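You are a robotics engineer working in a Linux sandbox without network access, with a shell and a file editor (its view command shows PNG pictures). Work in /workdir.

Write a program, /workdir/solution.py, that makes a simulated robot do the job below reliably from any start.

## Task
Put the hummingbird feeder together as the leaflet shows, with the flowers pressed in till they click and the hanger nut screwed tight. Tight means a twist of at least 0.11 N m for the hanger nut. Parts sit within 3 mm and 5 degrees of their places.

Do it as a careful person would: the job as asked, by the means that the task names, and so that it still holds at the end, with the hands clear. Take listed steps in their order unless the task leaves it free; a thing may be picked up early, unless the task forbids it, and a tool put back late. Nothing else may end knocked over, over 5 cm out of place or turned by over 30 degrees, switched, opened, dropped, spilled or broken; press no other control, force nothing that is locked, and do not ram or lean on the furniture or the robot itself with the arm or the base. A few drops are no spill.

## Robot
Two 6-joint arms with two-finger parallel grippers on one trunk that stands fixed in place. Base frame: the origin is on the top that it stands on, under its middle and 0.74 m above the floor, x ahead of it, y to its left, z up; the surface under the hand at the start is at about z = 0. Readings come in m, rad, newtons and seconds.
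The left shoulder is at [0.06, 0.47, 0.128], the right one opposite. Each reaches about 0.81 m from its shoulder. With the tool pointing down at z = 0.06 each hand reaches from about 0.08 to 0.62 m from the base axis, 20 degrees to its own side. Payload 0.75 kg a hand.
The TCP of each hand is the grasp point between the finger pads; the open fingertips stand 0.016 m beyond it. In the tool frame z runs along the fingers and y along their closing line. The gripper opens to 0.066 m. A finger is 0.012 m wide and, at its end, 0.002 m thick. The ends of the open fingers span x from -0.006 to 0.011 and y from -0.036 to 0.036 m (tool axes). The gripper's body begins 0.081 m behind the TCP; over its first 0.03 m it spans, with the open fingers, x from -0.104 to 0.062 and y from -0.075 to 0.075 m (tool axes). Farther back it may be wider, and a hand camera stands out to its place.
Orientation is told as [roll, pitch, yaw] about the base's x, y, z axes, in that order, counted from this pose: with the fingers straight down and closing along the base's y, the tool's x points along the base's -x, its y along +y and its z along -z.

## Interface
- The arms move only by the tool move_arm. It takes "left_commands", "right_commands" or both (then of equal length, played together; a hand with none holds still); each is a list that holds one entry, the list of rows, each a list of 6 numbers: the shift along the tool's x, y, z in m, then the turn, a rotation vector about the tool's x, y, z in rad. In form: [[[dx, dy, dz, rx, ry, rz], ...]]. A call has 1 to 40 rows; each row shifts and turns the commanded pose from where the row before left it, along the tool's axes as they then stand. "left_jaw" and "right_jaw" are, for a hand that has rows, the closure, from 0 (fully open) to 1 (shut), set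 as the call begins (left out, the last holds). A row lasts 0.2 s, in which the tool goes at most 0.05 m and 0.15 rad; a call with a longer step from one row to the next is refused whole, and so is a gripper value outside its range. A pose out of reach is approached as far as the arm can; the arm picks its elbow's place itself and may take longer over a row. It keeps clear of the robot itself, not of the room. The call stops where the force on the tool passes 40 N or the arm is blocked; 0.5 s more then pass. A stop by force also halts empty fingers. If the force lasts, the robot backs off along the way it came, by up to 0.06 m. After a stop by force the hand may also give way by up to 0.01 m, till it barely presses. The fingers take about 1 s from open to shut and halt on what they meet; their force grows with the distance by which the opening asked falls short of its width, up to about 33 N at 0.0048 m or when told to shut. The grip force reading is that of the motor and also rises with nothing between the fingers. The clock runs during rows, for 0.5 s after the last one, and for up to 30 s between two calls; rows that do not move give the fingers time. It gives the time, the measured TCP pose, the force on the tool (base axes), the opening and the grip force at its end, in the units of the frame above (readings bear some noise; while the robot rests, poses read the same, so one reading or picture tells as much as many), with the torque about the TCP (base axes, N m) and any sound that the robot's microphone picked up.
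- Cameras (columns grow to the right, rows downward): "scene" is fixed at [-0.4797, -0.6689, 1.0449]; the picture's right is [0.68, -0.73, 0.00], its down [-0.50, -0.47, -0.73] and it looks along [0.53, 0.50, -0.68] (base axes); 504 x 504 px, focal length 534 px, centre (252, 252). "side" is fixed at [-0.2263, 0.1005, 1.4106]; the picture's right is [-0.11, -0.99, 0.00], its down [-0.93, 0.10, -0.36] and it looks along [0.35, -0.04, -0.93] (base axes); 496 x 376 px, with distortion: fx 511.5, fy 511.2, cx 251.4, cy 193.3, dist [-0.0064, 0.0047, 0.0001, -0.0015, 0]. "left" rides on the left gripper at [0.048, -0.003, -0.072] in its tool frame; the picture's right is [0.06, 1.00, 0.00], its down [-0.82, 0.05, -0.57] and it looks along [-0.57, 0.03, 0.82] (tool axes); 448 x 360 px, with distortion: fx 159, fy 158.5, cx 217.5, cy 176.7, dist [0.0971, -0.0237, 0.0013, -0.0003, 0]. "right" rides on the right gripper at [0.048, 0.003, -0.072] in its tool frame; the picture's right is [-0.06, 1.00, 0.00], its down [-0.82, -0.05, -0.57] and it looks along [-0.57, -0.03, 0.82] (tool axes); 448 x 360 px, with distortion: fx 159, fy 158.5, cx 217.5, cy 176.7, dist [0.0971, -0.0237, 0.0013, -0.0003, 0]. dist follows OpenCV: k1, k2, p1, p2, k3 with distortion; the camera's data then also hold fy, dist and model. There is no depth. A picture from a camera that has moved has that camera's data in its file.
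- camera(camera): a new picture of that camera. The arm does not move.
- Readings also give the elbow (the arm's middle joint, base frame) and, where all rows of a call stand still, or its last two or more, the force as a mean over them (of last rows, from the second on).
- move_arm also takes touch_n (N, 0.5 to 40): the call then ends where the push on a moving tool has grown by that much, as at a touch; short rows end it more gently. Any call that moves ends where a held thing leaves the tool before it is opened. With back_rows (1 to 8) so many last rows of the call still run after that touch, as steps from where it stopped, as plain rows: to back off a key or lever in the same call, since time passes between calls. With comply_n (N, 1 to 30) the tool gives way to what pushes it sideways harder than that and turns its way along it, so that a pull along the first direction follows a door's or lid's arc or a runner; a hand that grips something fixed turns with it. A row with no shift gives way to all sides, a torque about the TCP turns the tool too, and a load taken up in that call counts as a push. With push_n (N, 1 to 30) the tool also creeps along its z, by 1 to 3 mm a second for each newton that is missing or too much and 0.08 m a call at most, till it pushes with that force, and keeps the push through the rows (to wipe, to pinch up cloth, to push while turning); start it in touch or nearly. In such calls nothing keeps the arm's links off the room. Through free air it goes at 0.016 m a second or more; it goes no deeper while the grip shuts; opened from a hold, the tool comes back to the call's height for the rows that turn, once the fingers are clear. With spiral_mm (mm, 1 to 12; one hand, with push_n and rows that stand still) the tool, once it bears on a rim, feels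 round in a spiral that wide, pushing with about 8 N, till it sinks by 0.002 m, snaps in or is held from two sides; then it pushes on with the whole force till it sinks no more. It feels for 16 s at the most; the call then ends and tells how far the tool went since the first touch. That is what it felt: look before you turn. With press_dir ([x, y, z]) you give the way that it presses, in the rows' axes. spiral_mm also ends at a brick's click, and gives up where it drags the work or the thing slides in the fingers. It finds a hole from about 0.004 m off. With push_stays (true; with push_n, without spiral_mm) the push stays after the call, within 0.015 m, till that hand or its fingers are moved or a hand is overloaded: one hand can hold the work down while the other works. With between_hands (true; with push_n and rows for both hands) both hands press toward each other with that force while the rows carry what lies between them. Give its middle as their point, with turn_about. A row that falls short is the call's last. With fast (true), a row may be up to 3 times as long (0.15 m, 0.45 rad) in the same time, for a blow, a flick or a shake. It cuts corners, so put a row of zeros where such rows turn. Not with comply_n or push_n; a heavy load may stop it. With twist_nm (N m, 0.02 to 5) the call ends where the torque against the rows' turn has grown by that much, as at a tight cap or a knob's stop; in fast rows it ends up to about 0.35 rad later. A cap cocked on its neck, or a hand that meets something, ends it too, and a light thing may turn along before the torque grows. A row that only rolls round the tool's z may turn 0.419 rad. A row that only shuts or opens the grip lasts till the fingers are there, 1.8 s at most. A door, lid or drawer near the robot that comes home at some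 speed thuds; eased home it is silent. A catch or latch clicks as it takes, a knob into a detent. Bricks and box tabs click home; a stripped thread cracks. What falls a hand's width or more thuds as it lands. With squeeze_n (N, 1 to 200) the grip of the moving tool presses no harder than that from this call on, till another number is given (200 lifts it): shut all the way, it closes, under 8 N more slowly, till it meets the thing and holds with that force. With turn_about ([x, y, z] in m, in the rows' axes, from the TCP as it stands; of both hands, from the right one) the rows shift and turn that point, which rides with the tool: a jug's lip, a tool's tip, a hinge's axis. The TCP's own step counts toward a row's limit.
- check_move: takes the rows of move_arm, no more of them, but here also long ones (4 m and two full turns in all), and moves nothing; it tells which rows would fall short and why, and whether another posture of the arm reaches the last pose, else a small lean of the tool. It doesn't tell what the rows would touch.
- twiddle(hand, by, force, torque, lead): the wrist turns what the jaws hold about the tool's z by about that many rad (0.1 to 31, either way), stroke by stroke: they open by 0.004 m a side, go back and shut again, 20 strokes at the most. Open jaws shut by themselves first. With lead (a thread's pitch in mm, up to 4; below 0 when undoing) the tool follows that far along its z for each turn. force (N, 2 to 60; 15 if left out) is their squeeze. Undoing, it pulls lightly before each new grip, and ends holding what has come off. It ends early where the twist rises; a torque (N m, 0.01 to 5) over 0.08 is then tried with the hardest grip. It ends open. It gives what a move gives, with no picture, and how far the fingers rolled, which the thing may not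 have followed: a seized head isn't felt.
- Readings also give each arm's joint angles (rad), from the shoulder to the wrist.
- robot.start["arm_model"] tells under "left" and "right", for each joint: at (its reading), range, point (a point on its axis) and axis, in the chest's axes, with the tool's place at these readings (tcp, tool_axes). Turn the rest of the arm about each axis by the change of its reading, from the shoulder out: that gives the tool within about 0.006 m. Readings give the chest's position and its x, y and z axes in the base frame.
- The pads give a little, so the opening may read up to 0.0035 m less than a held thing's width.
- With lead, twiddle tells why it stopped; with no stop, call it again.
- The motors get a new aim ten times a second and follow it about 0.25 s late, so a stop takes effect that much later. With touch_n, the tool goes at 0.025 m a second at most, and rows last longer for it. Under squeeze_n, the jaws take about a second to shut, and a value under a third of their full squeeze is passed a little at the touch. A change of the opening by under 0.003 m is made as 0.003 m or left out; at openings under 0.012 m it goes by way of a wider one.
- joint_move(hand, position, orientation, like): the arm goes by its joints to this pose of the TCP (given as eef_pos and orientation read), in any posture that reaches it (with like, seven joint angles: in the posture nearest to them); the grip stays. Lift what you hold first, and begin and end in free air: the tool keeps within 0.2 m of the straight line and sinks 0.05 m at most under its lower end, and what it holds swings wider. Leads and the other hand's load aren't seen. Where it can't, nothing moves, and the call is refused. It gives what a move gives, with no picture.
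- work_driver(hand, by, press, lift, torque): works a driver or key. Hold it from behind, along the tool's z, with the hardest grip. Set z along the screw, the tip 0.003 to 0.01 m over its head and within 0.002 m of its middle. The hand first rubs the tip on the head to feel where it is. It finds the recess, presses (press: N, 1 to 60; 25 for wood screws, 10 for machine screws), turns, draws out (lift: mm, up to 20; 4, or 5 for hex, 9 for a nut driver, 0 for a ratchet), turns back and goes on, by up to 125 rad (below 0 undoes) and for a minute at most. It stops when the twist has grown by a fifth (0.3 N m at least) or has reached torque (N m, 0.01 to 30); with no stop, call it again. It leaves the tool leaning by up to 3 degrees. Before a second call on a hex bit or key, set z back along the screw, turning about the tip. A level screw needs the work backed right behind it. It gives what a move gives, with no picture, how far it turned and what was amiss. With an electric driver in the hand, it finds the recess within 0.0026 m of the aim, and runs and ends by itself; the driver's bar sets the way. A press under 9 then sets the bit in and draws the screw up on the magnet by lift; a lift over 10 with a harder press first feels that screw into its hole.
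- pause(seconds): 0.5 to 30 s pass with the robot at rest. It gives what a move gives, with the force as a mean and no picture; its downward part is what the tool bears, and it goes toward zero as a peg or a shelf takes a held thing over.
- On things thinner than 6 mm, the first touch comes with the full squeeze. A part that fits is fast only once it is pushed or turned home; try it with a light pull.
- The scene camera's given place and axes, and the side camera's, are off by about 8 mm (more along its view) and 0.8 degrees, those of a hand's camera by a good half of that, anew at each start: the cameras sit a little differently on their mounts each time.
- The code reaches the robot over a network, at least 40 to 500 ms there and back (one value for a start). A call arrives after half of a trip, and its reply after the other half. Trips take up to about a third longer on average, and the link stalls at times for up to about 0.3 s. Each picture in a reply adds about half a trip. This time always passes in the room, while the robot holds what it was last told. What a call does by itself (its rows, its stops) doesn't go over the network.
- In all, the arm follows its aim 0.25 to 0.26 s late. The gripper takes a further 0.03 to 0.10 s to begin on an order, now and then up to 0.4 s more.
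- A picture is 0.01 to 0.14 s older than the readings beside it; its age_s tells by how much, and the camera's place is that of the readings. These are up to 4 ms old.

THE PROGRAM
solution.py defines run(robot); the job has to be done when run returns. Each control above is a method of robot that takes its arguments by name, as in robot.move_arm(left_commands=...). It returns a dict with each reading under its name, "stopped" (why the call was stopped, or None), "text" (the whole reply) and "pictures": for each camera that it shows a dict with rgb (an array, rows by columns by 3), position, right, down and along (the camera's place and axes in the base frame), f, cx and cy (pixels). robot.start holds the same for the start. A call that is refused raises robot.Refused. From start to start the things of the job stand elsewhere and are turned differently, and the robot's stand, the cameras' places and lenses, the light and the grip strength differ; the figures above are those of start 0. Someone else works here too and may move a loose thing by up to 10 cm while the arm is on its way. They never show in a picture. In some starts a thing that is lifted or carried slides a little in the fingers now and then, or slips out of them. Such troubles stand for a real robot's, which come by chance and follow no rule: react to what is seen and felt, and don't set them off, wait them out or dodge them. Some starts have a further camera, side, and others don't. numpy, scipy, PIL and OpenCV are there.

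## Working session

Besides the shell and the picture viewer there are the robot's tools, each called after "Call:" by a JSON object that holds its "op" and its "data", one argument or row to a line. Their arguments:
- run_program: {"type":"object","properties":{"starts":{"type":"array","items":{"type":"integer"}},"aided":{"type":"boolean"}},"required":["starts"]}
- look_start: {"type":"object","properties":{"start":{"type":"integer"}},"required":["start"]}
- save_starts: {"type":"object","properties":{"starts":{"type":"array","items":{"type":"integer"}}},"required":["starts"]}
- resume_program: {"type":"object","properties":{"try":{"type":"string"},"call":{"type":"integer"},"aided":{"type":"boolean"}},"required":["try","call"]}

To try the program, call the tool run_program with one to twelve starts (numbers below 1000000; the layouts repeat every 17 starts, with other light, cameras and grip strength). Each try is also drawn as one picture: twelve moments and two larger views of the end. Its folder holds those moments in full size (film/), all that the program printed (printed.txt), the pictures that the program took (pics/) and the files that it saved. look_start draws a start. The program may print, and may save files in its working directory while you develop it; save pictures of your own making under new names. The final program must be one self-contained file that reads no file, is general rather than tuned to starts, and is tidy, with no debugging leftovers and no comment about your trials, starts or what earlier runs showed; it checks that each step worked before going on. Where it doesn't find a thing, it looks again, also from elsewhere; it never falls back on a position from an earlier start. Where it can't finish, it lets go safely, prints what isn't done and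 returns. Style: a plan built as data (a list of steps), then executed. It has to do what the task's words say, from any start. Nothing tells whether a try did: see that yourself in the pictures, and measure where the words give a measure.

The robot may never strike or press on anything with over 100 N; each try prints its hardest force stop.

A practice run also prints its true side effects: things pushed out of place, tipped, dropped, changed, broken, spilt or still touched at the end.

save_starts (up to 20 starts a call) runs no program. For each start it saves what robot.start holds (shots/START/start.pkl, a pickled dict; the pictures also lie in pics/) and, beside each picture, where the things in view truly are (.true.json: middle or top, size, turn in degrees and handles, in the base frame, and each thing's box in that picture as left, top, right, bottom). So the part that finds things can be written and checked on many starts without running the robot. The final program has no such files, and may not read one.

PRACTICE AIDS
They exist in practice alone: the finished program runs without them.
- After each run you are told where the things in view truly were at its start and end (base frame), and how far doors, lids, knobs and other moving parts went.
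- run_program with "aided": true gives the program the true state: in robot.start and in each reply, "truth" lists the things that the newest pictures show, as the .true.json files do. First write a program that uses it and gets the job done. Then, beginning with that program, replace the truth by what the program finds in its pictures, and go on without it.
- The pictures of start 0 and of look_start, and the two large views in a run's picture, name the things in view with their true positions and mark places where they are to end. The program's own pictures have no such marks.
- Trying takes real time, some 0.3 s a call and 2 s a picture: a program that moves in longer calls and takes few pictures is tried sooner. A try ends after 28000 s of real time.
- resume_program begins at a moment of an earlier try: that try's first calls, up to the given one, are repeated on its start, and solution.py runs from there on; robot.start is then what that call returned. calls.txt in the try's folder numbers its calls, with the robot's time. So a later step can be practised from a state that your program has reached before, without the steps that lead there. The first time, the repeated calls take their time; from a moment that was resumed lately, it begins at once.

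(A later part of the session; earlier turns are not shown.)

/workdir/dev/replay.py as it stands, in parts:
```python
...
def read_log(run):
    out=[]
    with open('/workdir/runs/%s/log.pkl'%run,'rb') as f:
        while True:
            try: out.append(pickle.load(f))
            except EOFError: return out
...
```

```bash
cd /workdir/runs; for s in 49 50 51 52 53 54 55 56 57 58 59 60; do echo "== $s"; grep -E "EXP|SETBACK|  t=.*(crack|stopp|block|force)" 032_start$s/detail.txt | grep -v "snap" | head -14 | cut -c1-900; done
```

```text
== 49
#759 EXP base 82 last [207, 216, 144, 234, 293, 374]
#777 EXP free fwd [91, 88, 67, 58, 71] back [-39, -97, -68, -77, -113]
#801 EXP back -1.0/0.0:-124 -4.0/0.0:-85 -6.0/0.0:-98 -8.0/0.0:-87 -10.0/0.0:-132 -12.0/0.0:-89 -15.0/0.0:-99 -17.0/0.0:-149 -19.0/0.0:-97 -22.0/0.0:-96 -24.0/0.0:-109 -26.0/0.0:-118 -28.0/0.0:-121 -30.0/0.0:-80 -32.0/0.0:-68 -35.0/0.0:-91 -37.0/0.0:-126 -39.0/0.0:-84 -41.0/0.0:-77 -44.0/0.0:-107 -46.0/0.0:-105 -48.0/0.0:-124
#861   t=1132.9 move_arm stopped in row 1 (left hand): the held thing left the tool; the commanded pose is now the measured one ['stopped in row 1 (left hand): the held thing left the tool; the commanded pose is now the measured one']
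#861 SETBACK the left wrist was stopped ['screw', '<genexpr>', 'stroke2', 'roll']
#924   t=1195.6 move_arm stopped in row 1 (left hand): the held thing left the tool; the commanded pose is now the measured one ['stopped in row 1 (left hand): the held thing left the tool; the commanded pose is now the measured one']
#924 SETBACK the left wrist was stopped ['screw', '<genexpr>', 'stroke2', 'stroke', 'stroke', 'roll']
#950   t=1223.6 move_arm stopped in row 1 (left hand): the held thing left the tool; the commanded pose is now the measured one ['stopped in row 1 (left hand): the held thing left the tool; the commanded pose is now the measured one']
#950 SETBACK the left wrist was stopped ['screw', '<genexpr>', 'stroke2', 'stroke', 'stroke', 'roll']
#975   t=1251.8 move_arm stopped in row 1 (left hand): the held thing left the tool; the commanded pose is now the measured one ['stopped in row 1 (left hand): the held thing left the tool; the commanded pose is now the measured one']
#975 SETBACK the left wrist was stopped ['screw', '<genexpr>', 'stroke2', 'stroke', 'stroke', 'roll']
#1003   t=1281.8 move_arm stopped in row 1 (left hand): the held thing left the tool; the commanded pose is now the measured one ['stopped in row 1 (left hand): the held thing left the tool; the commanded pose is now the measured one']
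#1003 SETBACK the left wrist was stopped ['screw', '<genexpr>', 'stroke2', 'stroke', 'stroke', 'roll']
#1026   t=1308.0 move_arm stopped in row 1 (left hand): the held thing left the tool; the commanded pose is now the measured one ['stopped in row 1 (left hand): the held thing left the tool; the commanded pose is now the measured one']
== 50
#790 EXP base 66 last [140, 108, 170, 218, 289, 251]
#805 EXP free fwd [50, 80, 40, 30, 70] back [-58, -67, -39, -49, -28]
#829 EXP back -3.0/0.0:-99 -4.0/0.0:-57 -7.0/0.0:-79 -9.0/0.0:-108 -11.0/0.0:-98 -12.0/0.0:-70 -15.0/0.0:-100 -17.0/0.0:-119 -19.0/0.0:-100 -22.0/0.0:-120 -24.0/0.0:-90 -26.0/0.0:-89 -28.0/0.0:-100 -30.0/0.0:-101 -33.0/0.0:-110 -33.0/0.0:-80 -36.0/0.0:-79 -38.0/0.0:-100 -40.0/0.0:-109 -42.0/0.0:-78 -45.0/0.0:-69 -47.0/0.0:-78
#899 EXP fwd -44.0/0.0:99 -41.0/0.0:98 -38.0/0.0:108 -34.0/0.0:67 -31.0/0.0:70 -27.0/0.0:87 -24.0/0.0:66 -20.0/0.0:97 -17.0/0.0:58 -13.0/0.0:58 -10.0/0.0:107 -6.0/0.0:68 -3.0/0.0:68 -0.0/0.0:48 4.0/0.0:107 7.0/0.0:78 11.0/0.0:107 14.0/0.0:38 17.0/0.0:99 21.0/0.0:106 24.0/0.0:29 28.0/0.0:101 31.0/0.0:97 35.0/0.0:109 38.0/0.0:88 42.0/0.0:108 45.0/0.0:88 49.0/0.0:79 52.0/0.0:75 56.0/0.0:108 59.0/0.0:134 62.0/0.0:70 66.0/0.0:103 69.0/0.0:70 73.0/0.0:70 76.0/0.0:124 80.0/0.0:131 83.0/0.0:121 86.0/0.0:129 90.0/0.0:110 93.0/0.0:124 97.0/0.0:242 100.0/0.0:250 100.0/0.0:252 101.0/0.0:160 101.0/0.0:119 101.0/0.0:-7 101.0/0.0:121 101.0/-1.0:222 104.0/-1.0:216 107.0/-1.0:204 110.0/-1.0:263 110.0/-1.0:371 112.0/-1.0:325 115.0/-1.0:272 119.0/-1.0:298 122.0/-1.0:294 126.0/-1.0:311 129.0/-1.0:287 132.0/-2.0:309 135.0/-2.0:354 138.0/-2.0:341 140.0/-2.0:489 140.0/-5.0:498 140.0/-8.0:519 140.0/-11.0:507 14
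#904 SETBACK the left hand doesn't open ['screw', 'let_go', 'open']
== 51
#736 EXP base 63 last [91, 71, 92, 172, 277, 243]
#753 EXP free fwd [66, 85, 64, 106, 66] back [-55, -77, -81, -63, -94]
#777 EXP back -2.0/0.0:-93 -5.0/0.0:-138 -7.0/0.0:-111 -9.0/0.0:-116 -11.0/0.0:-117 -14.0/0.0:-121 -16.0/0.0:-144 -18.0/0.0:-66 -20.0/0.0:-118 -23.0/0.0:-118 -25.0/0.0:-102 -27.0/0.0:-131 -30.0/0.0:-112 -32.0/0.0:-93 -34.0/0.0:-108 -35.0/1.0:-100 -38.0/1.0:-108 -40.0/1.0:-131 -42.0/1.0:-110 -45.0/1.0:-102 -47.0/1.0:-124 -47.0/1.0:-103
#847 EXP fwd -45.0/1.0:94 -42.0/1.0:98 -39.0/1.0:78 -36.0/1.0:117 -33.0/1.0:96 -29.0/1.0:57 -26.0/1.0:117 -22.0/1.0:66 -19.0/1.0:58 -15.0/1.0:72 -12.0/1.0:106 -9.0/1.0:93 -5.0/1.0:122 -2.0/1.0:119 1.0/1.0:99 5.0/1.0:112 8.0/1.0:61 12.0/1.0:51 15.0/1.0:68 18.0/1.0:81 22.0/1.0:78 25.0/1.0:73 29.0/1.0:102 32.0/1.0:110 35.0/1.0:139 39.0/1.0:92 42.0/1.0:70 46.0/1.0:82 49.0/1.0:77 53.0/1.0:102 56.0/1.0:109 59.0/1.0:96 63.0/1.0:105 66.0/1.0:109 70.0/1.0:86 73.0/1.0:94 76.0/1.0:100 80.0/1.0:97 83.0/1.0:54 87.0/1.0:95 90.0/1.0:132 93.0/1.0:96 97.0/1.0:99 100.0/1.0:112 104.0/1.0:139 107.0/1.0:92 111.0/1.0:121 114.0/1.0:160 117.0/1.0:110 121.0/1.0:100 124.0/1.0:129 127.0/1.0:218 129.0/1.0:374 128.0/0.0:508 128.0/0.0:499 128.0/0.0:501 128.0/0.0:400 128.0/0.0:159 128.0/0.0:221 128.0/0.0:357 129.0/0.0:367 129.0/0.0:388 129.0/0.0:283 128.0/-1.0:293 129.0/0.0:85 128.0/-1.0:206 128.0/-1.0:227 128.0/-4.0:
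== 52
#712 EXP base 72 last [179, 209, 221, 231, 381, 495]
#729 EXP free fwd [38, 60, 65, 37, 49] back [-85, -52, -77, -52, -48]
#753 EXP back -2.0/0.0:-112 -4.0/0.0:-102 -7.0/0.0:-91 -9.0/0.0:-117 -11.0/0.0:-89 -13.0/0.0:-140 -15.0/0.0:-121 -18.0/0.0:-147 -20.0/0.0:-89 -22.0/0.0:-126 -24.0/0.0:-97 -27.0/0.0:-128 -29.0/0.0:-143 -32.0/0.0:-110 -34.0/0.0:-92 -36.0/0.0:-118 -38.0/0.0:-101 -40.0/0.0:-80 -43.0/0.0:-122 -45.0/0.0:-118 -47.0/0.0:-107 -49.0/0.0:-118
#823 EXP fwd -47.0/0.0:90 -44.0/0.0:107 -40.0/0.0:102 -37.0/0.0:92 -34.0/0.0:103 -30.0/0.0:108 -27.0/0.0:130 -23.0/0.0:110 -20.0/0.0:85 -16.0/0.0:106 -13.0/0.0:123 -9.0/0.0:125 -6.0/0.0:94 -3.0/0.0:125 1.0/0.0:97 4.0/0.0:106 8.0/0.0:111 11.0/0.0:115 15.0/0.0:110 18.0/0.0:157 22.0/0.0:125 25.0/0.0:135 28.0/0.0:115 32.0/0.0:146 35.0/0.0:110 39.0/0.0:149 42.0/0.0:93 46.0/0.0:158 49.0/0.0:196 53.0/0.0:117 56.0/0.0:151 60.0/0.0:215 62.0/-1.0:182 65.0/-1.0:194 69.0/-1.0:260 72.0/-1.0:267 75.0/-1.0:353 79.0/-1.0:341 82.0/-1.0:425 83.0/-1.0:448 86.0/-1.0:480 89.0/-1.0:470 93.0/-1.0:436 92.0/-2.0:458 92.0/-2.0:405 93.0/-2.0:301 93.0/-2.0:270 93.0/-2.0:200 93.0/-2.0:167 93.0/-2.0:249 92.0/-3.0:444 93.0/-3.0:520 93.0/-5.0:512 93.0/-6.0:468 93.0/-7.0:445 93.0/-7.0:373 93.0/-7.0:337 93.0/-7.0:295 93.0/-8.0:196 93.0/-8.0:175 93.0/-8.0:297 93.0/-10.0:379 93.0/-11.0:456 93.0/-14.0:538 93.0/-17.0:496 93.
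== 53
#605   t=986.3 move_arm stopped in row 7 (left hand): the held thing left the tool; the commanded pose is now the measured one ['stopped in row 7 (left hand): the held thing left the tool; the commanded pose is now the measured one']
#607 SETBACK the nut slipped out of the fingers ['screw', 'bring', 'lift', 'check_hold']
#789 EXP base 70 last [75, 94, 132, 117, 319, 241]
#806 EXP free fwd [65, 46, 66, 45, 61] back [-86, -74, -75, -83, -66]
#830 EXP back 4.0/0.0:-121 1.0/0.0:-152 -1.0/0.0:-132 -3.0/0.0:-108 -6.0/0.0:-159 -8.0/0.0:-132 -10.0/0.0:-115 -12.0/0.0:-95 -15.0/0.0:-106 -17.0/0.0:-158 -19.0/0.0:-137 -22.0/0.0:-107 -24.0/0.0:-94 -26.0/0.0:-140 -28.0/0.0:-112 -30.0/0.0:-91 -33.0/0.0:-120 -35.0/0.0:-124 -37.0/0.0:-125 -39.0/0.0:-124 -42.0/0.0:-108 -44.0/0.0:-155
#900 EXP fwd -41.0/0.0:63 -38.0/0.0:97 -35.0/0.0:72 -31.0/0.0:61 -28.0/0.0:92 -24.0/0.0:93 -21.0/0.0:93 -17.0/0.0:27 -14.0/0.0:99 -11.0/0.0:72 -7.0/0.0:115 -4.0/0.0:125 -0.0/0.0:89 3.0/0.0:110 7.0/0.0:119 10.0/0.0:93 14.0/0.0:112 17.0/0.0:103 20.0/0.0:107 24.0/0.0:99 28.0/0.0:89 31.0/0.0:80 34.0/0.0:148 38.0/0.0:90 41.0/0.0:84 45.0/0.0:69 48.0/0.0:102 51.0/0.0:86 55.0/0.0:91 58.0/0.0:49 62.0/0.0:92 65.0/0.0:76 68.0/0.0:91 72.0/0.0:78 75.0/0.0:126 79.0/0.0:128 82.0/0.0:130 86.0/0.0:108 89.0/0.0:85 92.0/0.0:84 96.0/0.0:112 98.0/-1.0:107 102.0/-1.0:164 105.0/-1.0:78 109.0/-1.0:108 112.0/-1.0:78 115.0/-1.0:354 115.0/-1.0:246 115.0/-1.0:304 115.0/-1.0:225 115.0/-1.0:205 115.0/-1.0:148 115.0/-1.0:135 115.0/-1.0:57 115.0/-1.0:158 115.0/-1.0:347 115.0/-1.0:325 116.0/-1.0:310 116.0/-1.0:310 116.0/-1.0:269 115.0/-2.0:226 115.0/-2.0:162 115.0/-2.0:92 115.0/-2.0:208 115.0/-2.0:341 115.0/-4.0:355 116
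#905 SETBACK the left hand doesn't open ['screw', 'let_go', 'open']
#909 SETBACK the left hand doesn't open ['recover', 'open']
#913 SETBACK the left hand doesn't open ['recover', 'open']
#917 SETBACK the left hand doesn't open ['recover', 'open']
== 54
#725 EXP base 82 last [92, 128, 194, 132, 249, 318]
#741 EXP free fwd [68, 71, 69, 63, 58] back [-54, -46, -82, -89, -71]
#765 EXP back -2.0/0.0:-106 -5.0/0.0:-166 -7.0/0.0:-127 -9.0/0.0:-67 -11.0/0.0:-108 -14.0/0.0:-156 -16.0/0.0:-124 -18.0/0.0:-96 -20.0/0.0:-59 -23.0/0.0:-120 -25.0/0.0:-109 -27.0/0.0:-135 -30.0/0.0:-130 -32.0/0.0:-85 -34.0/0.0:-87 -36.0/0.0:-90 -39.0/0.0:-129 -41.0/0.0:-99 -43.0/0.0:-126 -46.0/0.0:-86 -48.0/0.0:-86 -50.0/0.0:-46
#835 EXP fwd -48.0/0.0:79 -44.0/0.0:100 -41.0/0.0:110 -37.0/0.0:128 -34.0/0.0:129 -31.0/0.0:99 -27.0/0.0:139 -24.0/0.0:129 -20.0/0.0:141 -17.0/0.0:129 -13.0/0.0:130 -10.0/0.0:119 -6.0/0.0:121 -3.0/0.0:90 -0.0/0.0:109 4.0/0.0:98 7.0/0.0:70 11.0/0.0:103 14.0/0.0:115 18.0/0.0:132 21.0/0.0:99 25.0/0.0:110 28.0/0.0:139 31.0/0.0:121 35.0/0.0:139 38.0/0.0:112 42.0/0.0:117 45.0/0.0:119 49.0/0.0:127 52.0/0.0:128 55.0/0.0:108 59.0/0.0:95 62.0/0.0:104 66.0/0.0:115 69.0/0.0:138 73.0/0.0:197 76.0/0.0:118 80.0/0.0:146 83.0/0.0:137 87.0/0.0:197 90.0/0.0:206 93.0/0.0:226 97.0/0.0:235 100.0/0.0:212 103.0/0.0:247 106.0/0.0:276 110.0/0.0:325 113.0/0.0:334 115.0/0.0:449 119.0/0.0:394 121.0/-1.0:453 121.0/-1.0:411 122.0/-1.0:495 122.0/-1.0:416 122.0/-1.0:265 122.0/-1.0:215 122.0/-1.0:225 122.0/-1.0:326 122.0/-1.0:383 122.0/-1.0:204 122.0/-1.0:192 122.0/-1.0:34 122.0/-1.0:77 122.0/-1.0:50 122.0/-2.0:252 122.0
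== 55
#733 EXP base 68 last [58, 219, 159, 221, 358, 390]
#752 EXP free fwd [80, 100, 60, 39, 59] back [-39, -69, -30, -60, -40]
#776 EXP back -2.0/1.0:-90 -4.0/1.0:-100 -6.0/1.0:-91 -9.0/1.0:-89 -11.0/1.0:-61 -13.0/1.0:-101 -15.0/1.0:-109 -18.0/1.0:-119 -20.0/1.0:-111 -22.0/1.0:-89 -25.0/1.0:-91 -27.0/1.0:-91 -29.0/1.0:-111 -32.0/1.0:-101 -34.0/1.0:-121 -36.0/1.0:-120 -39.0/1.0:-101 -41.0/1.0:-101 -44.0/1.0:-110 -46.0/1.0:-90 -48.0/1.0:-91 -50.0/1.0:-101
#841   t=1121.5 move_arm stopped in row 1 (left hand): the held thing left the tool; the commanded pose is now the measured one ['stopped in row 1 (left hand): the held thing left the tool; the commanded pose is now the measured one']
#841 SETBACK the left wrist was stopped ['screw', '<genexpr>', 'stroke2', 'roll']
#866   t=1151.3 move_arm stopped in row 1 (left hand): the held thing left the tool; the commanded pose is now the measured one ['stopped in row 1 (left hand): the held thing left the tool; the commanded pose is now the measured one']
#866 SETBACK the left wrist was stopped ['screw', '<genexpr>', 'stroke2', 'stroke', 'stroke', 'roll']
#907 SETBACK the left hand doesn't open ['screw', '<genexpr>', 'stroke2', 'stroke', 'stroke', 'open']
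#911 SETBACK the left hand doesn't open ['recover', 'open']
#915 SETBACK the left hand doesn't open ['recover', 'open']
#919 SETBACK the left hand doesn't open ['recover', 'open']
#968 SETBACK the nut wasn't gripped ['screw', '<genexpr>', 'stroke2', 'stroke', 'stroke']
#999   t=1325.6 move_arm stopped in row 1 (left hand): the held thing left the tool; the commanded pose is now the measured one ['stopped in row 1 (left hand): the held thing left the tool; the commanded pose is now the measured one']
#999 SETBACK the left wrist was stopped ['screw', '<genexpr>', 'stroke2', 'stroke', 'stroke', 'roll']
== 56
#756 EXP base 72 last [180, 122, 90, 97, 340, 310]
#775 EXP free fwd [80, 70, 52, 51, 70] back [-20, -58, -70, -30, -70]
#799 EXP back -1.0/1.0:-97 -3.0/1.0:-79 -6.0/1.0:-69 -8.0/1.0:-78 -10.0/1.0:-107 -12.0/1.0:-128 -15.0/1.0:-128 -18.0/1.0:-88 -20.0/1.0:-127 -23.0/1.0:-118 -25.0/1.0:-109 -27.0/1.0:-137 -29.0/1.0:-98 -31.0/1.0:-108 -34.0/1.0:-100 -36.0/1.0:-88 -38.0/1.0:-78 -40.0/1.0:-89 -43.0/1.0:-117 -45.0/1.0:-110 -48.0/1.0:-87 -50.0/1.0:-38
#869 EXP fwd -48.0/1.0:53 -44.0/1.0:113 -42.0/1.0:80 -42.0/1.0:29 -42.0/1.0:91 -39.0/1.0:120 -35.0/1.0:108 -32.0/1.0:100 -29.0/1.0:99 -26.0/1.0:89 -22.0/1.0:121 -19.0/1.0:68 -16.0/1.0:92 -13.0/1.0:91 -9.0/1.0:132 -6.0/1.0:171 -3.0/1.0:88 1.0/1.0:121 2.0/1.0:181 6.0/1.0:188 9.0/1.0:221 12.0/1.0:217 15.0/0.0:218 18.0/0.0:247 21.0/0.0:248 25.0/0.0:309 27.0/0.0:328 29.0/-1.0:280 33.0/-1.0:140 36.0/-1.0:232 40.0/-1.0:151 42.0/-1.0:440 45.0/-1.0:351 49.0/-1.0:210 52.0/-1.0:291 55.0/-1.0:332 59.0/-1.0:339 59.0/-2.0:361 59.0/-2.0:310 59.0/-2.0:259 58.0/-3.0:218 59.0/-3.0:138 59.0/-3.0:108 59.0/-3.0:118 59.0/-3.0:290 59.0/-3.0:390 60.0/-4.0:421 59.0/-6.0:379 59.0/-7.0:360 59.0/-9.0:329 59.0/-9.0:249 59.0/-9.0:198 59.0/-9.0:168 59.0/-9.0:129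 59.0/-9.0:128 60.0/-9.0:299 59.0/-11.0:350 59.0/-14.0:409 60.0/-16.0:379 59.0/-20.0:339 59.0/-23.0:379 60.0/-26.0:291 59.0/-30.0:351 62.0/-30.0:348 65.0/-31.0
#874 SETBACK the left hand doesn't open ['screw', 'let_go', 'open']
#878 SETBACK the left hand doesn't open ['recover', 'open']
#882 SETBACK the left hand doesn't open ['recover', 'open']
#886 SETBACK the left hand doesn't open ['recover', 'open']
== 57
#433 SETBACK the moat wasn't gripped ['<lambda>', 'stack', 'bring', 'grip']
#481 SETBACK the right arm has no free way ['screw', 'bring', 'carry', 'travel']
#699 EXP base 69 last [102, 221, 208, 132, 310, 391]
#717 EXP free fwd [18, 60, 41, 38, 71] back [-60, -59, -49, -90, -49]
#741 EXP back -2.0/0.0:-61 -5.0/0.0:-70 -7.0/0.0:-110 -9.0/0.0:-93 -11.0/0.0:-123 -13.0/0.0:-92 -15.0/0.0:-124 -18.0/0.0:-74 -19.0/0.0:-115 -19.0/0.0:-95 -19.0/0.0:-102 -21.0/0.0:-132 -23.0/0.0:-101 -25.0/0.0:-131 -27.0/0.0:-103 -29.0/0.0:-112 -31.0/0.0:-122 -34.0/0.0:-131 -36.0/0.0:-91 -38.0/0.0:-131 -40.0/0.0:-111 -43.0/0.0:-72
#811 EXP fwd -40.0/0.0:62 -37.0/0.0:100 -33.0/0.0:121 -30.0/0.0:91 -26.0/0.0:77 -22.0/0.0:81 -19.0/0.0:97 -16.0/0.0:108 -12.0/0.0:130 -9.0/0.0:119 -5.0/0.0:109 -2.0/0.0:110 2.0/0.0:78 5.0/0.0:130 9.0/0.0:130 12.0/0.0:132 16.0/0.0:91 19.0/0.0:131 23.0/0.0:120 26.0/0.0:110 29.0/0.0:140 33.0/0.0:111 37.0/0.0:116 40.0/0.0:111 43.0/0.0:127 47.0/0.0:78 50.0/0.0:186 54.0/0.0:141 57.0/0.0:163 61.0/0.0:150 64.0/0.0:160 68.0/0.0:162 71.0/0.0:170 74.0/0.0:244 78.0/0.0:160 81.0/0.0:293 84.0/-1.0:231 87.0/-1.0:382 87.0/-1.0:489 87.0/-2.0:389 87.0/-2.0:374 88.0/-2.0:322 88.0/-2.0:254 88.0/-2.0:200 88.0/-2.0:131 88.0/-2.0:165 88.0/-2.0:344 88.0/-3.0:432 88.0/-5.0:453 88.0/-5.0:450 88.0/-6.0:421 88.0/-6.0:302 88.0/-6.0:270 88.0/-6.0:204 88.0/-6.0:162 88.0/-6.0:123 88.0/-8.0:232 88.0/-9.0:292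 88.0/-10.0:450 89.0/-12.0:450 88.0/-15.0:479 88.0/-18.0:482 89.0/-20.0:411 88.0/-23.0:418 88.0/-24.0:361 88.0/-26
#816 SETBACK the right hand doesn't open ['screw', 'let_go', 'open']
#820 SETBACK the right hand doesn't open ['recover', 'open']
#824 SETBACK the right hand doesn't open ['recover', 'open']
#828 SETBACK the right hand doesn't open ['recover', 'open']
== 58
#756 EXP base 63 last [96, 105, 83, 125, 289, 426]
#773 EXP free fwd [64, 46, 62, 25, 32] back [-106, -16, -27, -21, -60]
#797 EXP back -0.0/0.0:-96 -1.0/0.0:-83 -3.0/0.0:-149 -5.0/0.0:-96 -7.0/0.0:-95 -9.0/0.0:-103 -11.0/0.0:-100 -13.0/0.0:-95 -16.0/0.0:-104 -18.0/0.0:-107 -20.0/0.0:-112 -22.0/0.0:-123 -25.0/0.0:-134 -27.0/0.0:-82 -29.0/0.0:-115 -31.0/0.0:-117 -33.0/0.0:-102 -36.0/0.0:-118 -38.0/0.0:-100 -40.0/0.0:-98 -42.0/0.0:-109 -45.0/0.0:-130
#867 EXP fwd -42.0/0.0:114 -39.0/0.0:114 -35.0/0.0:112 -32.0/0.0:42 -28.0/0.0:82 -25.0/0.0:71 -21.0/0.0:73 -18.0/0.0:124 -14.0/0.0:88 -11.0/0.0:97 -8.0/0.0:99 -4.0/0.0:123 -1.0/0.0:87 2.0/0.0:101 6.0/0.0:146 9.0/0.0:73 13.0/0.0:93 16.0/0.0:73 20.0/0.0:114 23.0/0.0:93 27.0/0.0:116 30.0/0.0:82 34.0/0.0:91 37.0/0.0:126 40.0/0.0:123 44.0/0.0:152 47.0/0.0:94 51.0/0.0:71 55.0/0.0:109 58.0/0.0:102 61.0/0.0:121 65.0/0.0:92 68.0/0.0:82 72.0/0.0:123 75.0/0.0:106 78.0/0.0:106 82.0/0.0:109 86.0/0.0:131 89.0/0.0:141 92.0/0.0:119 96.0/0.0:162 99.0/0.0:257 102.0/0.0:250 106.0/0.0:302 109.0/0.0:277 113.0/0.0:203 116.0/0.0:244 119.0/0.0:304 122.0/-1.0:332 125.0/-1.0:326 125.0/-1.0:500 125.0/-1.0:351 125.0/-1.0:350 125.0/-1.0:244 126.0/-1.0:230 126.0/-1.0:200 126.0/-1.0:70 126.0/-1.0:194 126.0/-1.0:359 126.0/-2.0:476 125.0/-3.0:413 126.0/-3.0:374 126.0/-3.0:325 126.0/-3.0:287 126.0/-3.0:218 126.0/-3.0:126
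#872 SETBACK the left hand doesn't open ['screw', 'let_go', 'open']
#876 SETBACK the left hand doesn't open ['recover', 'open']
#880 SETBACK the left hand doesn't open ['recover', 'open']
#884 SETBACK the left hand doesn't open ['recover', 'open']
== 59
#753 EXP base 67 last [169, 185, 123, 275, 86, 289]
#768 EXP free fwd [76, 57, 78, 38, 77] back [-63, -19, -76, -31, -27]
#792 EXP back -1.0/1.0:-59 -2.0/1.0:-91 -1.0/1.0:-12 -1.0/1.0:-111 -2.0/1.0:-81 -4.0/1.0:-93 -6.0/1.0:-69 -9.0/1.0:-66 -11.0/1.0:-83 -13.0/1.0:-102 -15.0/1.0:-46 -17.0/1.0:-97 -20.0/1.0:-95 -22.0/1.0:-91 -24.0/1.0:-93 -26.0/1.0:-122 -29.0/1.0:-98 -31.0/1.0:-82 -33.0/1.0:-134 -35.0/1.0:-100 -38.0/1.0:-82 -40.0/1.0:-79
#860   t=1385.9 move_arm stopped in row 1 (left hand): the held thing left the tool; the commanded pose is now the measured one ['stopped in row 1 (left hand): the held thing left the tool; the commanded pose is now the measured one']
#860 SETBACK the left wrist was stopped ['screw', '<genexpr>', 'stroke2', 'roll']
#881   t=1418.7 move_arm stopped in row 1 (left hand): the held thing left the tool; the commanded pose is now the measured one ['stopped in row 1 (left hand): the held thing left the tool; the commanded pose is now the measured one']
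#881 SETBACK the left wrist was stopped ['screw', '<genexpr>', 'stroke2', 'stroke', 'stroke', 'roll']
#916   t=1465.0 move_arm stopped in row 1 (left hand): the held thing left the tool; the commanded pose is now the measured one ['stopped in row 1 (left hand): the held thing left the tool; the commanded pose is now the measured one']
#916 SETBACK the left wrist was stopped ['screw', '<genexpr>', 'stroke2', 'stroke', 'stroke', 'roll']
#941 EXP base 227 last [455, 455, 439, 391, 209, 121]
#958 EXP free fwd [48, 48, 38, 37, 73] back [-20, -56, -18, -84, -50]
#982 EXP back -2.0/0.0:-200 -4.0/0.0:-168 -7.0/0.0:-143 -9.0/0.0:-93 -11.0/0.0:-119 -14.0/0.0:-129 -16.0/0.0:-145 -18.0/0.0:-105 -21.0/0.0:-99 -22.0/1.0:-67 -24.0/1.0:-109 -26.0/1.0:-95 -29.0/1.0:-84 -31.0/1.0:-50 -33.0/1.0:-73 -36.0/1.0:-111 -38.0/1.0:-85 -40.0/1.0:-124 -42.0/1.0:-83 -45.0/1.0:-104 -47.0/1.0:-113 -49.0/1.0:-94
#1022   t=1591.5 move_arm stopped in row 1 (left hand): the held thing left the tool; the commanded pose is now the measured one ['stopped in row 1 (left hand): the held thing left the tool; the commanded pose is now the measured one']
#1022 SETBACK the left wrist was stopped ['screw', '<genexpr>', 'stroke2', 'roll']
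== 60
#321 SETBACK the flower doesn't go in ['plant', 'descend', 'enter']
#748 EXP base 59 last [142, 100, 68, 312, 123, 383]
#764 EXP free fwd [63, 52, 35, 55, 40] back [-87, -37, -46, -83, -62]
#788 EXP back -10.0/0.0:-52 -12.0/0.0:-73 -14.0/0.0:-45 -16.0/0.0:-123 -19.0/0.0:-53 -21.0/0.0:-106 -24.0/0.0:-110 -26.0/0.0:-63 -28.0/0.0:-86 -30.0/0.0:-98 -33.0/0.0:-107 -35.0/0.0:-100 -37.0/0.0:-122 -39.0/0.0:-81 -42.0/0.0:-62 -44.0/0.0:-83 -46.0/0.0:-97 -48.0/0.0:-59 -51.0/0.0:-53 -53.0/0.0:-87 -55.0/0.0:-94 -58.0/0.0:-81
#855   t=1395.5 move_arm stopped in row 1 (left hand): the held thing left the tool; the commanded pose is now the measured one ['stopped in row 1 (left hand): the held thing left the tool; the commanded pose is now the measured one']
#855 SETBACK the left wrist was stopped ['screw', '<genexpr>', 'stroke2', 'roll']
#874   t=1427.4 move_arm stopped in row 1 (left hand): the held thing left the tool; the commanded pose is now the measured one ['stopped in row 1 (left hand): the held thing left the tool; the commanded pose is now the measured one']
#874 SETBACK the left wrist was stopped ['screw', '<genexpr>', 'stroke2', 'stroke', 'stroke', 'roll']
#919   t=1514.9 move_arm stopped in row 1 (left hand): the held thing left the tool; the commanded pose is now the measured one ['stopped in row 1 (left hand): the held thing left the tool; the commanded pose is now the measured one']
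#919 SETBACK the left wrist was stopped ['screw', '<genexpr>', 'stroke2', 'stroke', 'stroke', 'roll']
#943   t=1555.8 move_arm stopped in row 1 (left hand): the held thing left the tool; the commanded pose is now the measured one ['stopped in row 1 (left hand): the held thing left the tool; the commanded pose is now the measured one']
#943 SETBACK the left wrist was stopped ['screw', '<genexpr>', 'stroke2', 'stroke', 'stroke', 'roll']
#1023 SETBACK the left hand doesn't open ['screw', '<genexpr>', 'stroke2', 'stroke', 'stroke', 'open']
#1027 SETBACK the left hand doesn't open ['recover', 'open']
```

```bash
cd /workdir/dev; cat sn.py | head -40; grep -n "PITCH\|NUT_HOME" src/*.py | head; grep -n "nut" src/31_shapes.py src/30_shapes_core.py src/80_grasps.py | head -30; python3 - <<'EOF'
from sn import *
L=read_log('032_start52')
print(L[700][2]['text']); print(L[700][2]['truth'])
EOF
```

```text
"""Perception test bed: worlds as they stood before each look of a run, under the present source."""
import glob,pickle,functools
from replay import read_log
G={'__name__':'sol'}
exec(compile(''.join(open(f).read()+'\n' for f in sorted(glob.glob('/workdir/dev/src/*.py')))+open('/workdir/dev/rec.py').read()+open('/workdir/dev/viz.py').read()+open('/workdir/dev/exp/dbg.py').read().split('def wrap_method')[0],'sol','exec'),G)
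globals().update({k:v for k,v in G.items() if not k.startswith('__')})
@functools.lru_cache(1)
def run_data(run):
    L=[x for x in read_log(run) if not isinstance(x[2],str)]
    S={}
    with open('/workdir/runs/%s/snaps.pkl'%run,'rb') as f:
        while True:
            try: S.update(pickle.load(f))
            except EOFError: break
    return L,S
def upgrade(W):
    W.__dict__.setdefault('hints',{k:[] for k in SHAPES})
    for t in W.things:
        for k,v in Thing(t.kind,0).__dict__.items(): t.__dict__.setdefault(k,v)
    for r in W.rigs.values():
        for k,v in (('shunned',[]),): r.__dict__.setdefault(k,list(v))
    return W
def snap(run,n):
    L,S=run_data(run); hand,blob=S[n]; W=upgrade(thaw(blob,None).world)
    return W,W.rigs[hand],L[n][2]['pictures'][hand],L[n][2].get('truth') or []
def calls(run): return sorted(run_data(run)[1])
def truth_at(run,n): return run_data(run)[0][n][2].get('truth') or []
def runs(pat='0*'): return sorted(p.split('/')[3] for p in glob.glob('/workdir/runs/%s/snaps.pkl'%pat))
def sheet(ims,cols,path='/tmp/a.png'):
    ims=list(ims); ims+=[np.zeros_like(ims[0])]*(-len(ims)%cols)
    cv2.imwrite(path,np.vstack([np.hstack(ims[k:k+cols]) for k in range(0,len(ims),cols)])[...,::-1])
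def crop(im,uv,r,k,text=''):
    x,y=np.int32(np.array(uv)*k); im=np.pad(im,((r,r),(r,r),(0,0)))[max(y,0):max(y,0)+2*r,max(x,0):max(x,0)+2*r].copy()
    im=np.pad(im,((0,2*r-im.shape[0]),(0,2*r-im.shape[1]),(0,0)))
    cv2.putText(im,text,(2,12),0,.42,(255,255,255),1,cv2.LINE_AA); return im
src/80_grasps.py:7:NUT_HOME, PITCH = 0.182, 0.001
src/80_grasps.py:215:    seat = NUT_HOME if thing.kind == 'nut' else FITS[thing.kind].seat
src/85_job.py:416:            step = min(0.08 if rises[-1] > 0.07 else 1.4 if pos(nut.local)[2] > NUT_HOME + 0.0025 else 0.28, WRIST_TURN - arm.aim[5])
src/85_job.py:419:            nut.local = shifted(nut.local, -UP * min(step * PITCH / (2 * np.pi), max(pos(nut.local)[2] - NUT_HOME, 0)))
src/31_shapes.py:26:    'nut': Shape(BRASS, [(AXIS, NUT_BODY, BRASS)], loose=[(0, 18), (7, 20), (10, 27), (7, 35), (0, 37)], rests=[90, 0, 119]),
src/31_shapes.py:28:# Off the table the nut mirrors what is round it, so that only its edges tell.
src/80_grasps.py:33:    'nut': Fit(0.01, 0.0277, seat=0.1878, plug=0.007, leans=(-1, 1)),
src/80_grasps.py:53:    tools = pose(apply(frames, UP * FITS[kind].grip)[:, None] - R @ (PAD * [kind != 'nut', 1, 1]), R)
src/80_grasps.py:209:    rod = [ROD_TOP - fit.mouth - fit.seat - less for less in (0, THREAD)] if kind not in ('flower', 'tube', 'nut') else []
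src/80_grasps.py:215:    seat = NUT_HOME if thing.kind == 'nut' else FITS[thing.kind].seat
src/80_grasps.py:260:        return (puts - np.clip(2.5 - picks, 0, 0.7) * (thing.kind != 'nut')).max() if np.isfinite(picks).any() else -np.inf
src/80_grasps.py:272:            if merit > EASY + 0.1 * (thing.kind == 'nut'):
time: 1077.7
left_eef_pos: [0.2543, 0.521, 0.3381]
left_orientation: [0.002, -0.515, 0.258]
left_force: [-0.4, 0.4, -0.5]
left_ft_torque: [0.0, 0.01, 0.01]
left_grip_width: 0.0659
left_grip_force: 0.0
left_joint angles: [-0.253, -0.778, 0.0, 1.906, -0.003, 1.501, 0.005]
left_elbow: [-0.1032, 0.4282, 0.3831]
right_eef_pos: [0.3583, -0.1497, 0.2012]
right_orientation: [0.051, -0.023, -2.911]
right_force: [-0.2, -1.2, 4.7]
right_ft_torque: [0.32, -0.03, 0.15]
right_grip_width: 0.0262
right_grip_force: 33.0
right_joint angles: [0.834, 0.305, 0.0, 1.25, -0.03, 1.632, -2.541]
right_elbow: [0.1592, -0.361, 0.396]
right joints allow a turn about the tool's z of: [5.585, -0.524]
chest position: [0.0, -0.0, 0.1281]
chest axes: [[1.0, 0.0, 0.0001], [0.0, 1.0, 0.0], [-0.0001, 0.0, 1.0]]
[{'name': 'feeder basin', 'centre': [0.353, -0.144, 0.097], 'size': [0.185, 0.186, 0.195], 'yaw': -91.0, 'tilt': 0, 'foot_top_z': [0.0, 0.195]}, {'name': 'feeder cover', 'centre': [0.353, -0.142, 0.033], 'size': [0.138, 0.138, 0.027], 'yaw': -164.0, 'tilt': 0, 'foot_top_z': [0.019, 0.046]}, {'name': 'nectar tube', 'centre': [0.353, -0.142, 0.073], 'size': [0.05, 0.05, 0.085], 'yaw': -127.0, 'tilt': 0, 'foot_top_z': [0.031, 0.116]}, {'name': 'tube stopper', 'centre': [0.353, -0.142, 0.117], 'size': [0.054, 0.054, 0.017], 'yaw': -33.0, 'tilt': 0, 'foot_top_z': [0.109, 0.126]}, {'name': 'rain shade', 'centre': [0.354, -0.142, 0.139], 'size': [0.15, 0.15, 0.041], 'yaw': -69.0, 'tilt': 0, 'foot_top_z':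 [0.119, 0.16]}, {'name': 'ant moat', 'centre': [0.353, -0.142, 0.171], 'size': [0.044, 0.044, 0.022], 'yaw': 136.0, 'tilt': 0, 'foot_top_z': [0.16, 0.182]}, {'name': 'feeding flower', 'centre': [0.366, -0.188, 0.033], 'size': [0.027, 0.026, 0.025], 'yaw': 69.0, 'tilt': 0, 'foot_top_z': [0.02, 0.045]}, {'name': 'feeding flower', 'centre': [0.313, -0.168, 0.033], 'size': [0.027, 0.026, 0.025], 'yaw': 154.0, 'tilt': 0, 'foot_top_z': [0.02, 0.045]}, {'name': 'feeding flower', 'centre': [0.401, -0.144, 0.033], 'size': [0.027, 0.026, 0.025], 'yaw': -73.0, 'tilt': 0, 'foot_top_z': [0.02, 0.045]}, {'name': 'feeding flower', 'centre': [0.316, -0.112, 0.033], 'size': [0.027, 0.026, 0.025], 'yaw': 81.0, 'tilt': 0, 'foot_top_z': [0.02, 0.045]}, {'name': 'feeding flower', 'centre': [0.37, -0.097, 0.033], 'size': [0.027, 0.026, 0.025], 'yaw': 29.0, 'tilt': 0, 'foot_top_z': [0.02, 0.045]}, {'name': 'hanger nut', 'centre': [0.353, -0.143, 0.2], 'size': [0.028, 0.028, 0.037], 'yaw': 84.0, 'tilt': 0, 'foot_top_z': [0.182, 0.219]}, {'name': 'flower rack', 'centre': [0.248, -0.341, 0.011], 'size': [0.226, 0.056, 0.022], 'yaw': -89.0, 'tilt': 0, 'foot_top_z': [0.0, 0.022]}, {'name': 'leaflet', 'centre': [0.657, 0.032, 0.133], 'size': [0.42, 0.193, 0.265], 'yaw': -91.0, 'tilt': 0, 'foot_top_z': [0.0, 0.265]}]
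```

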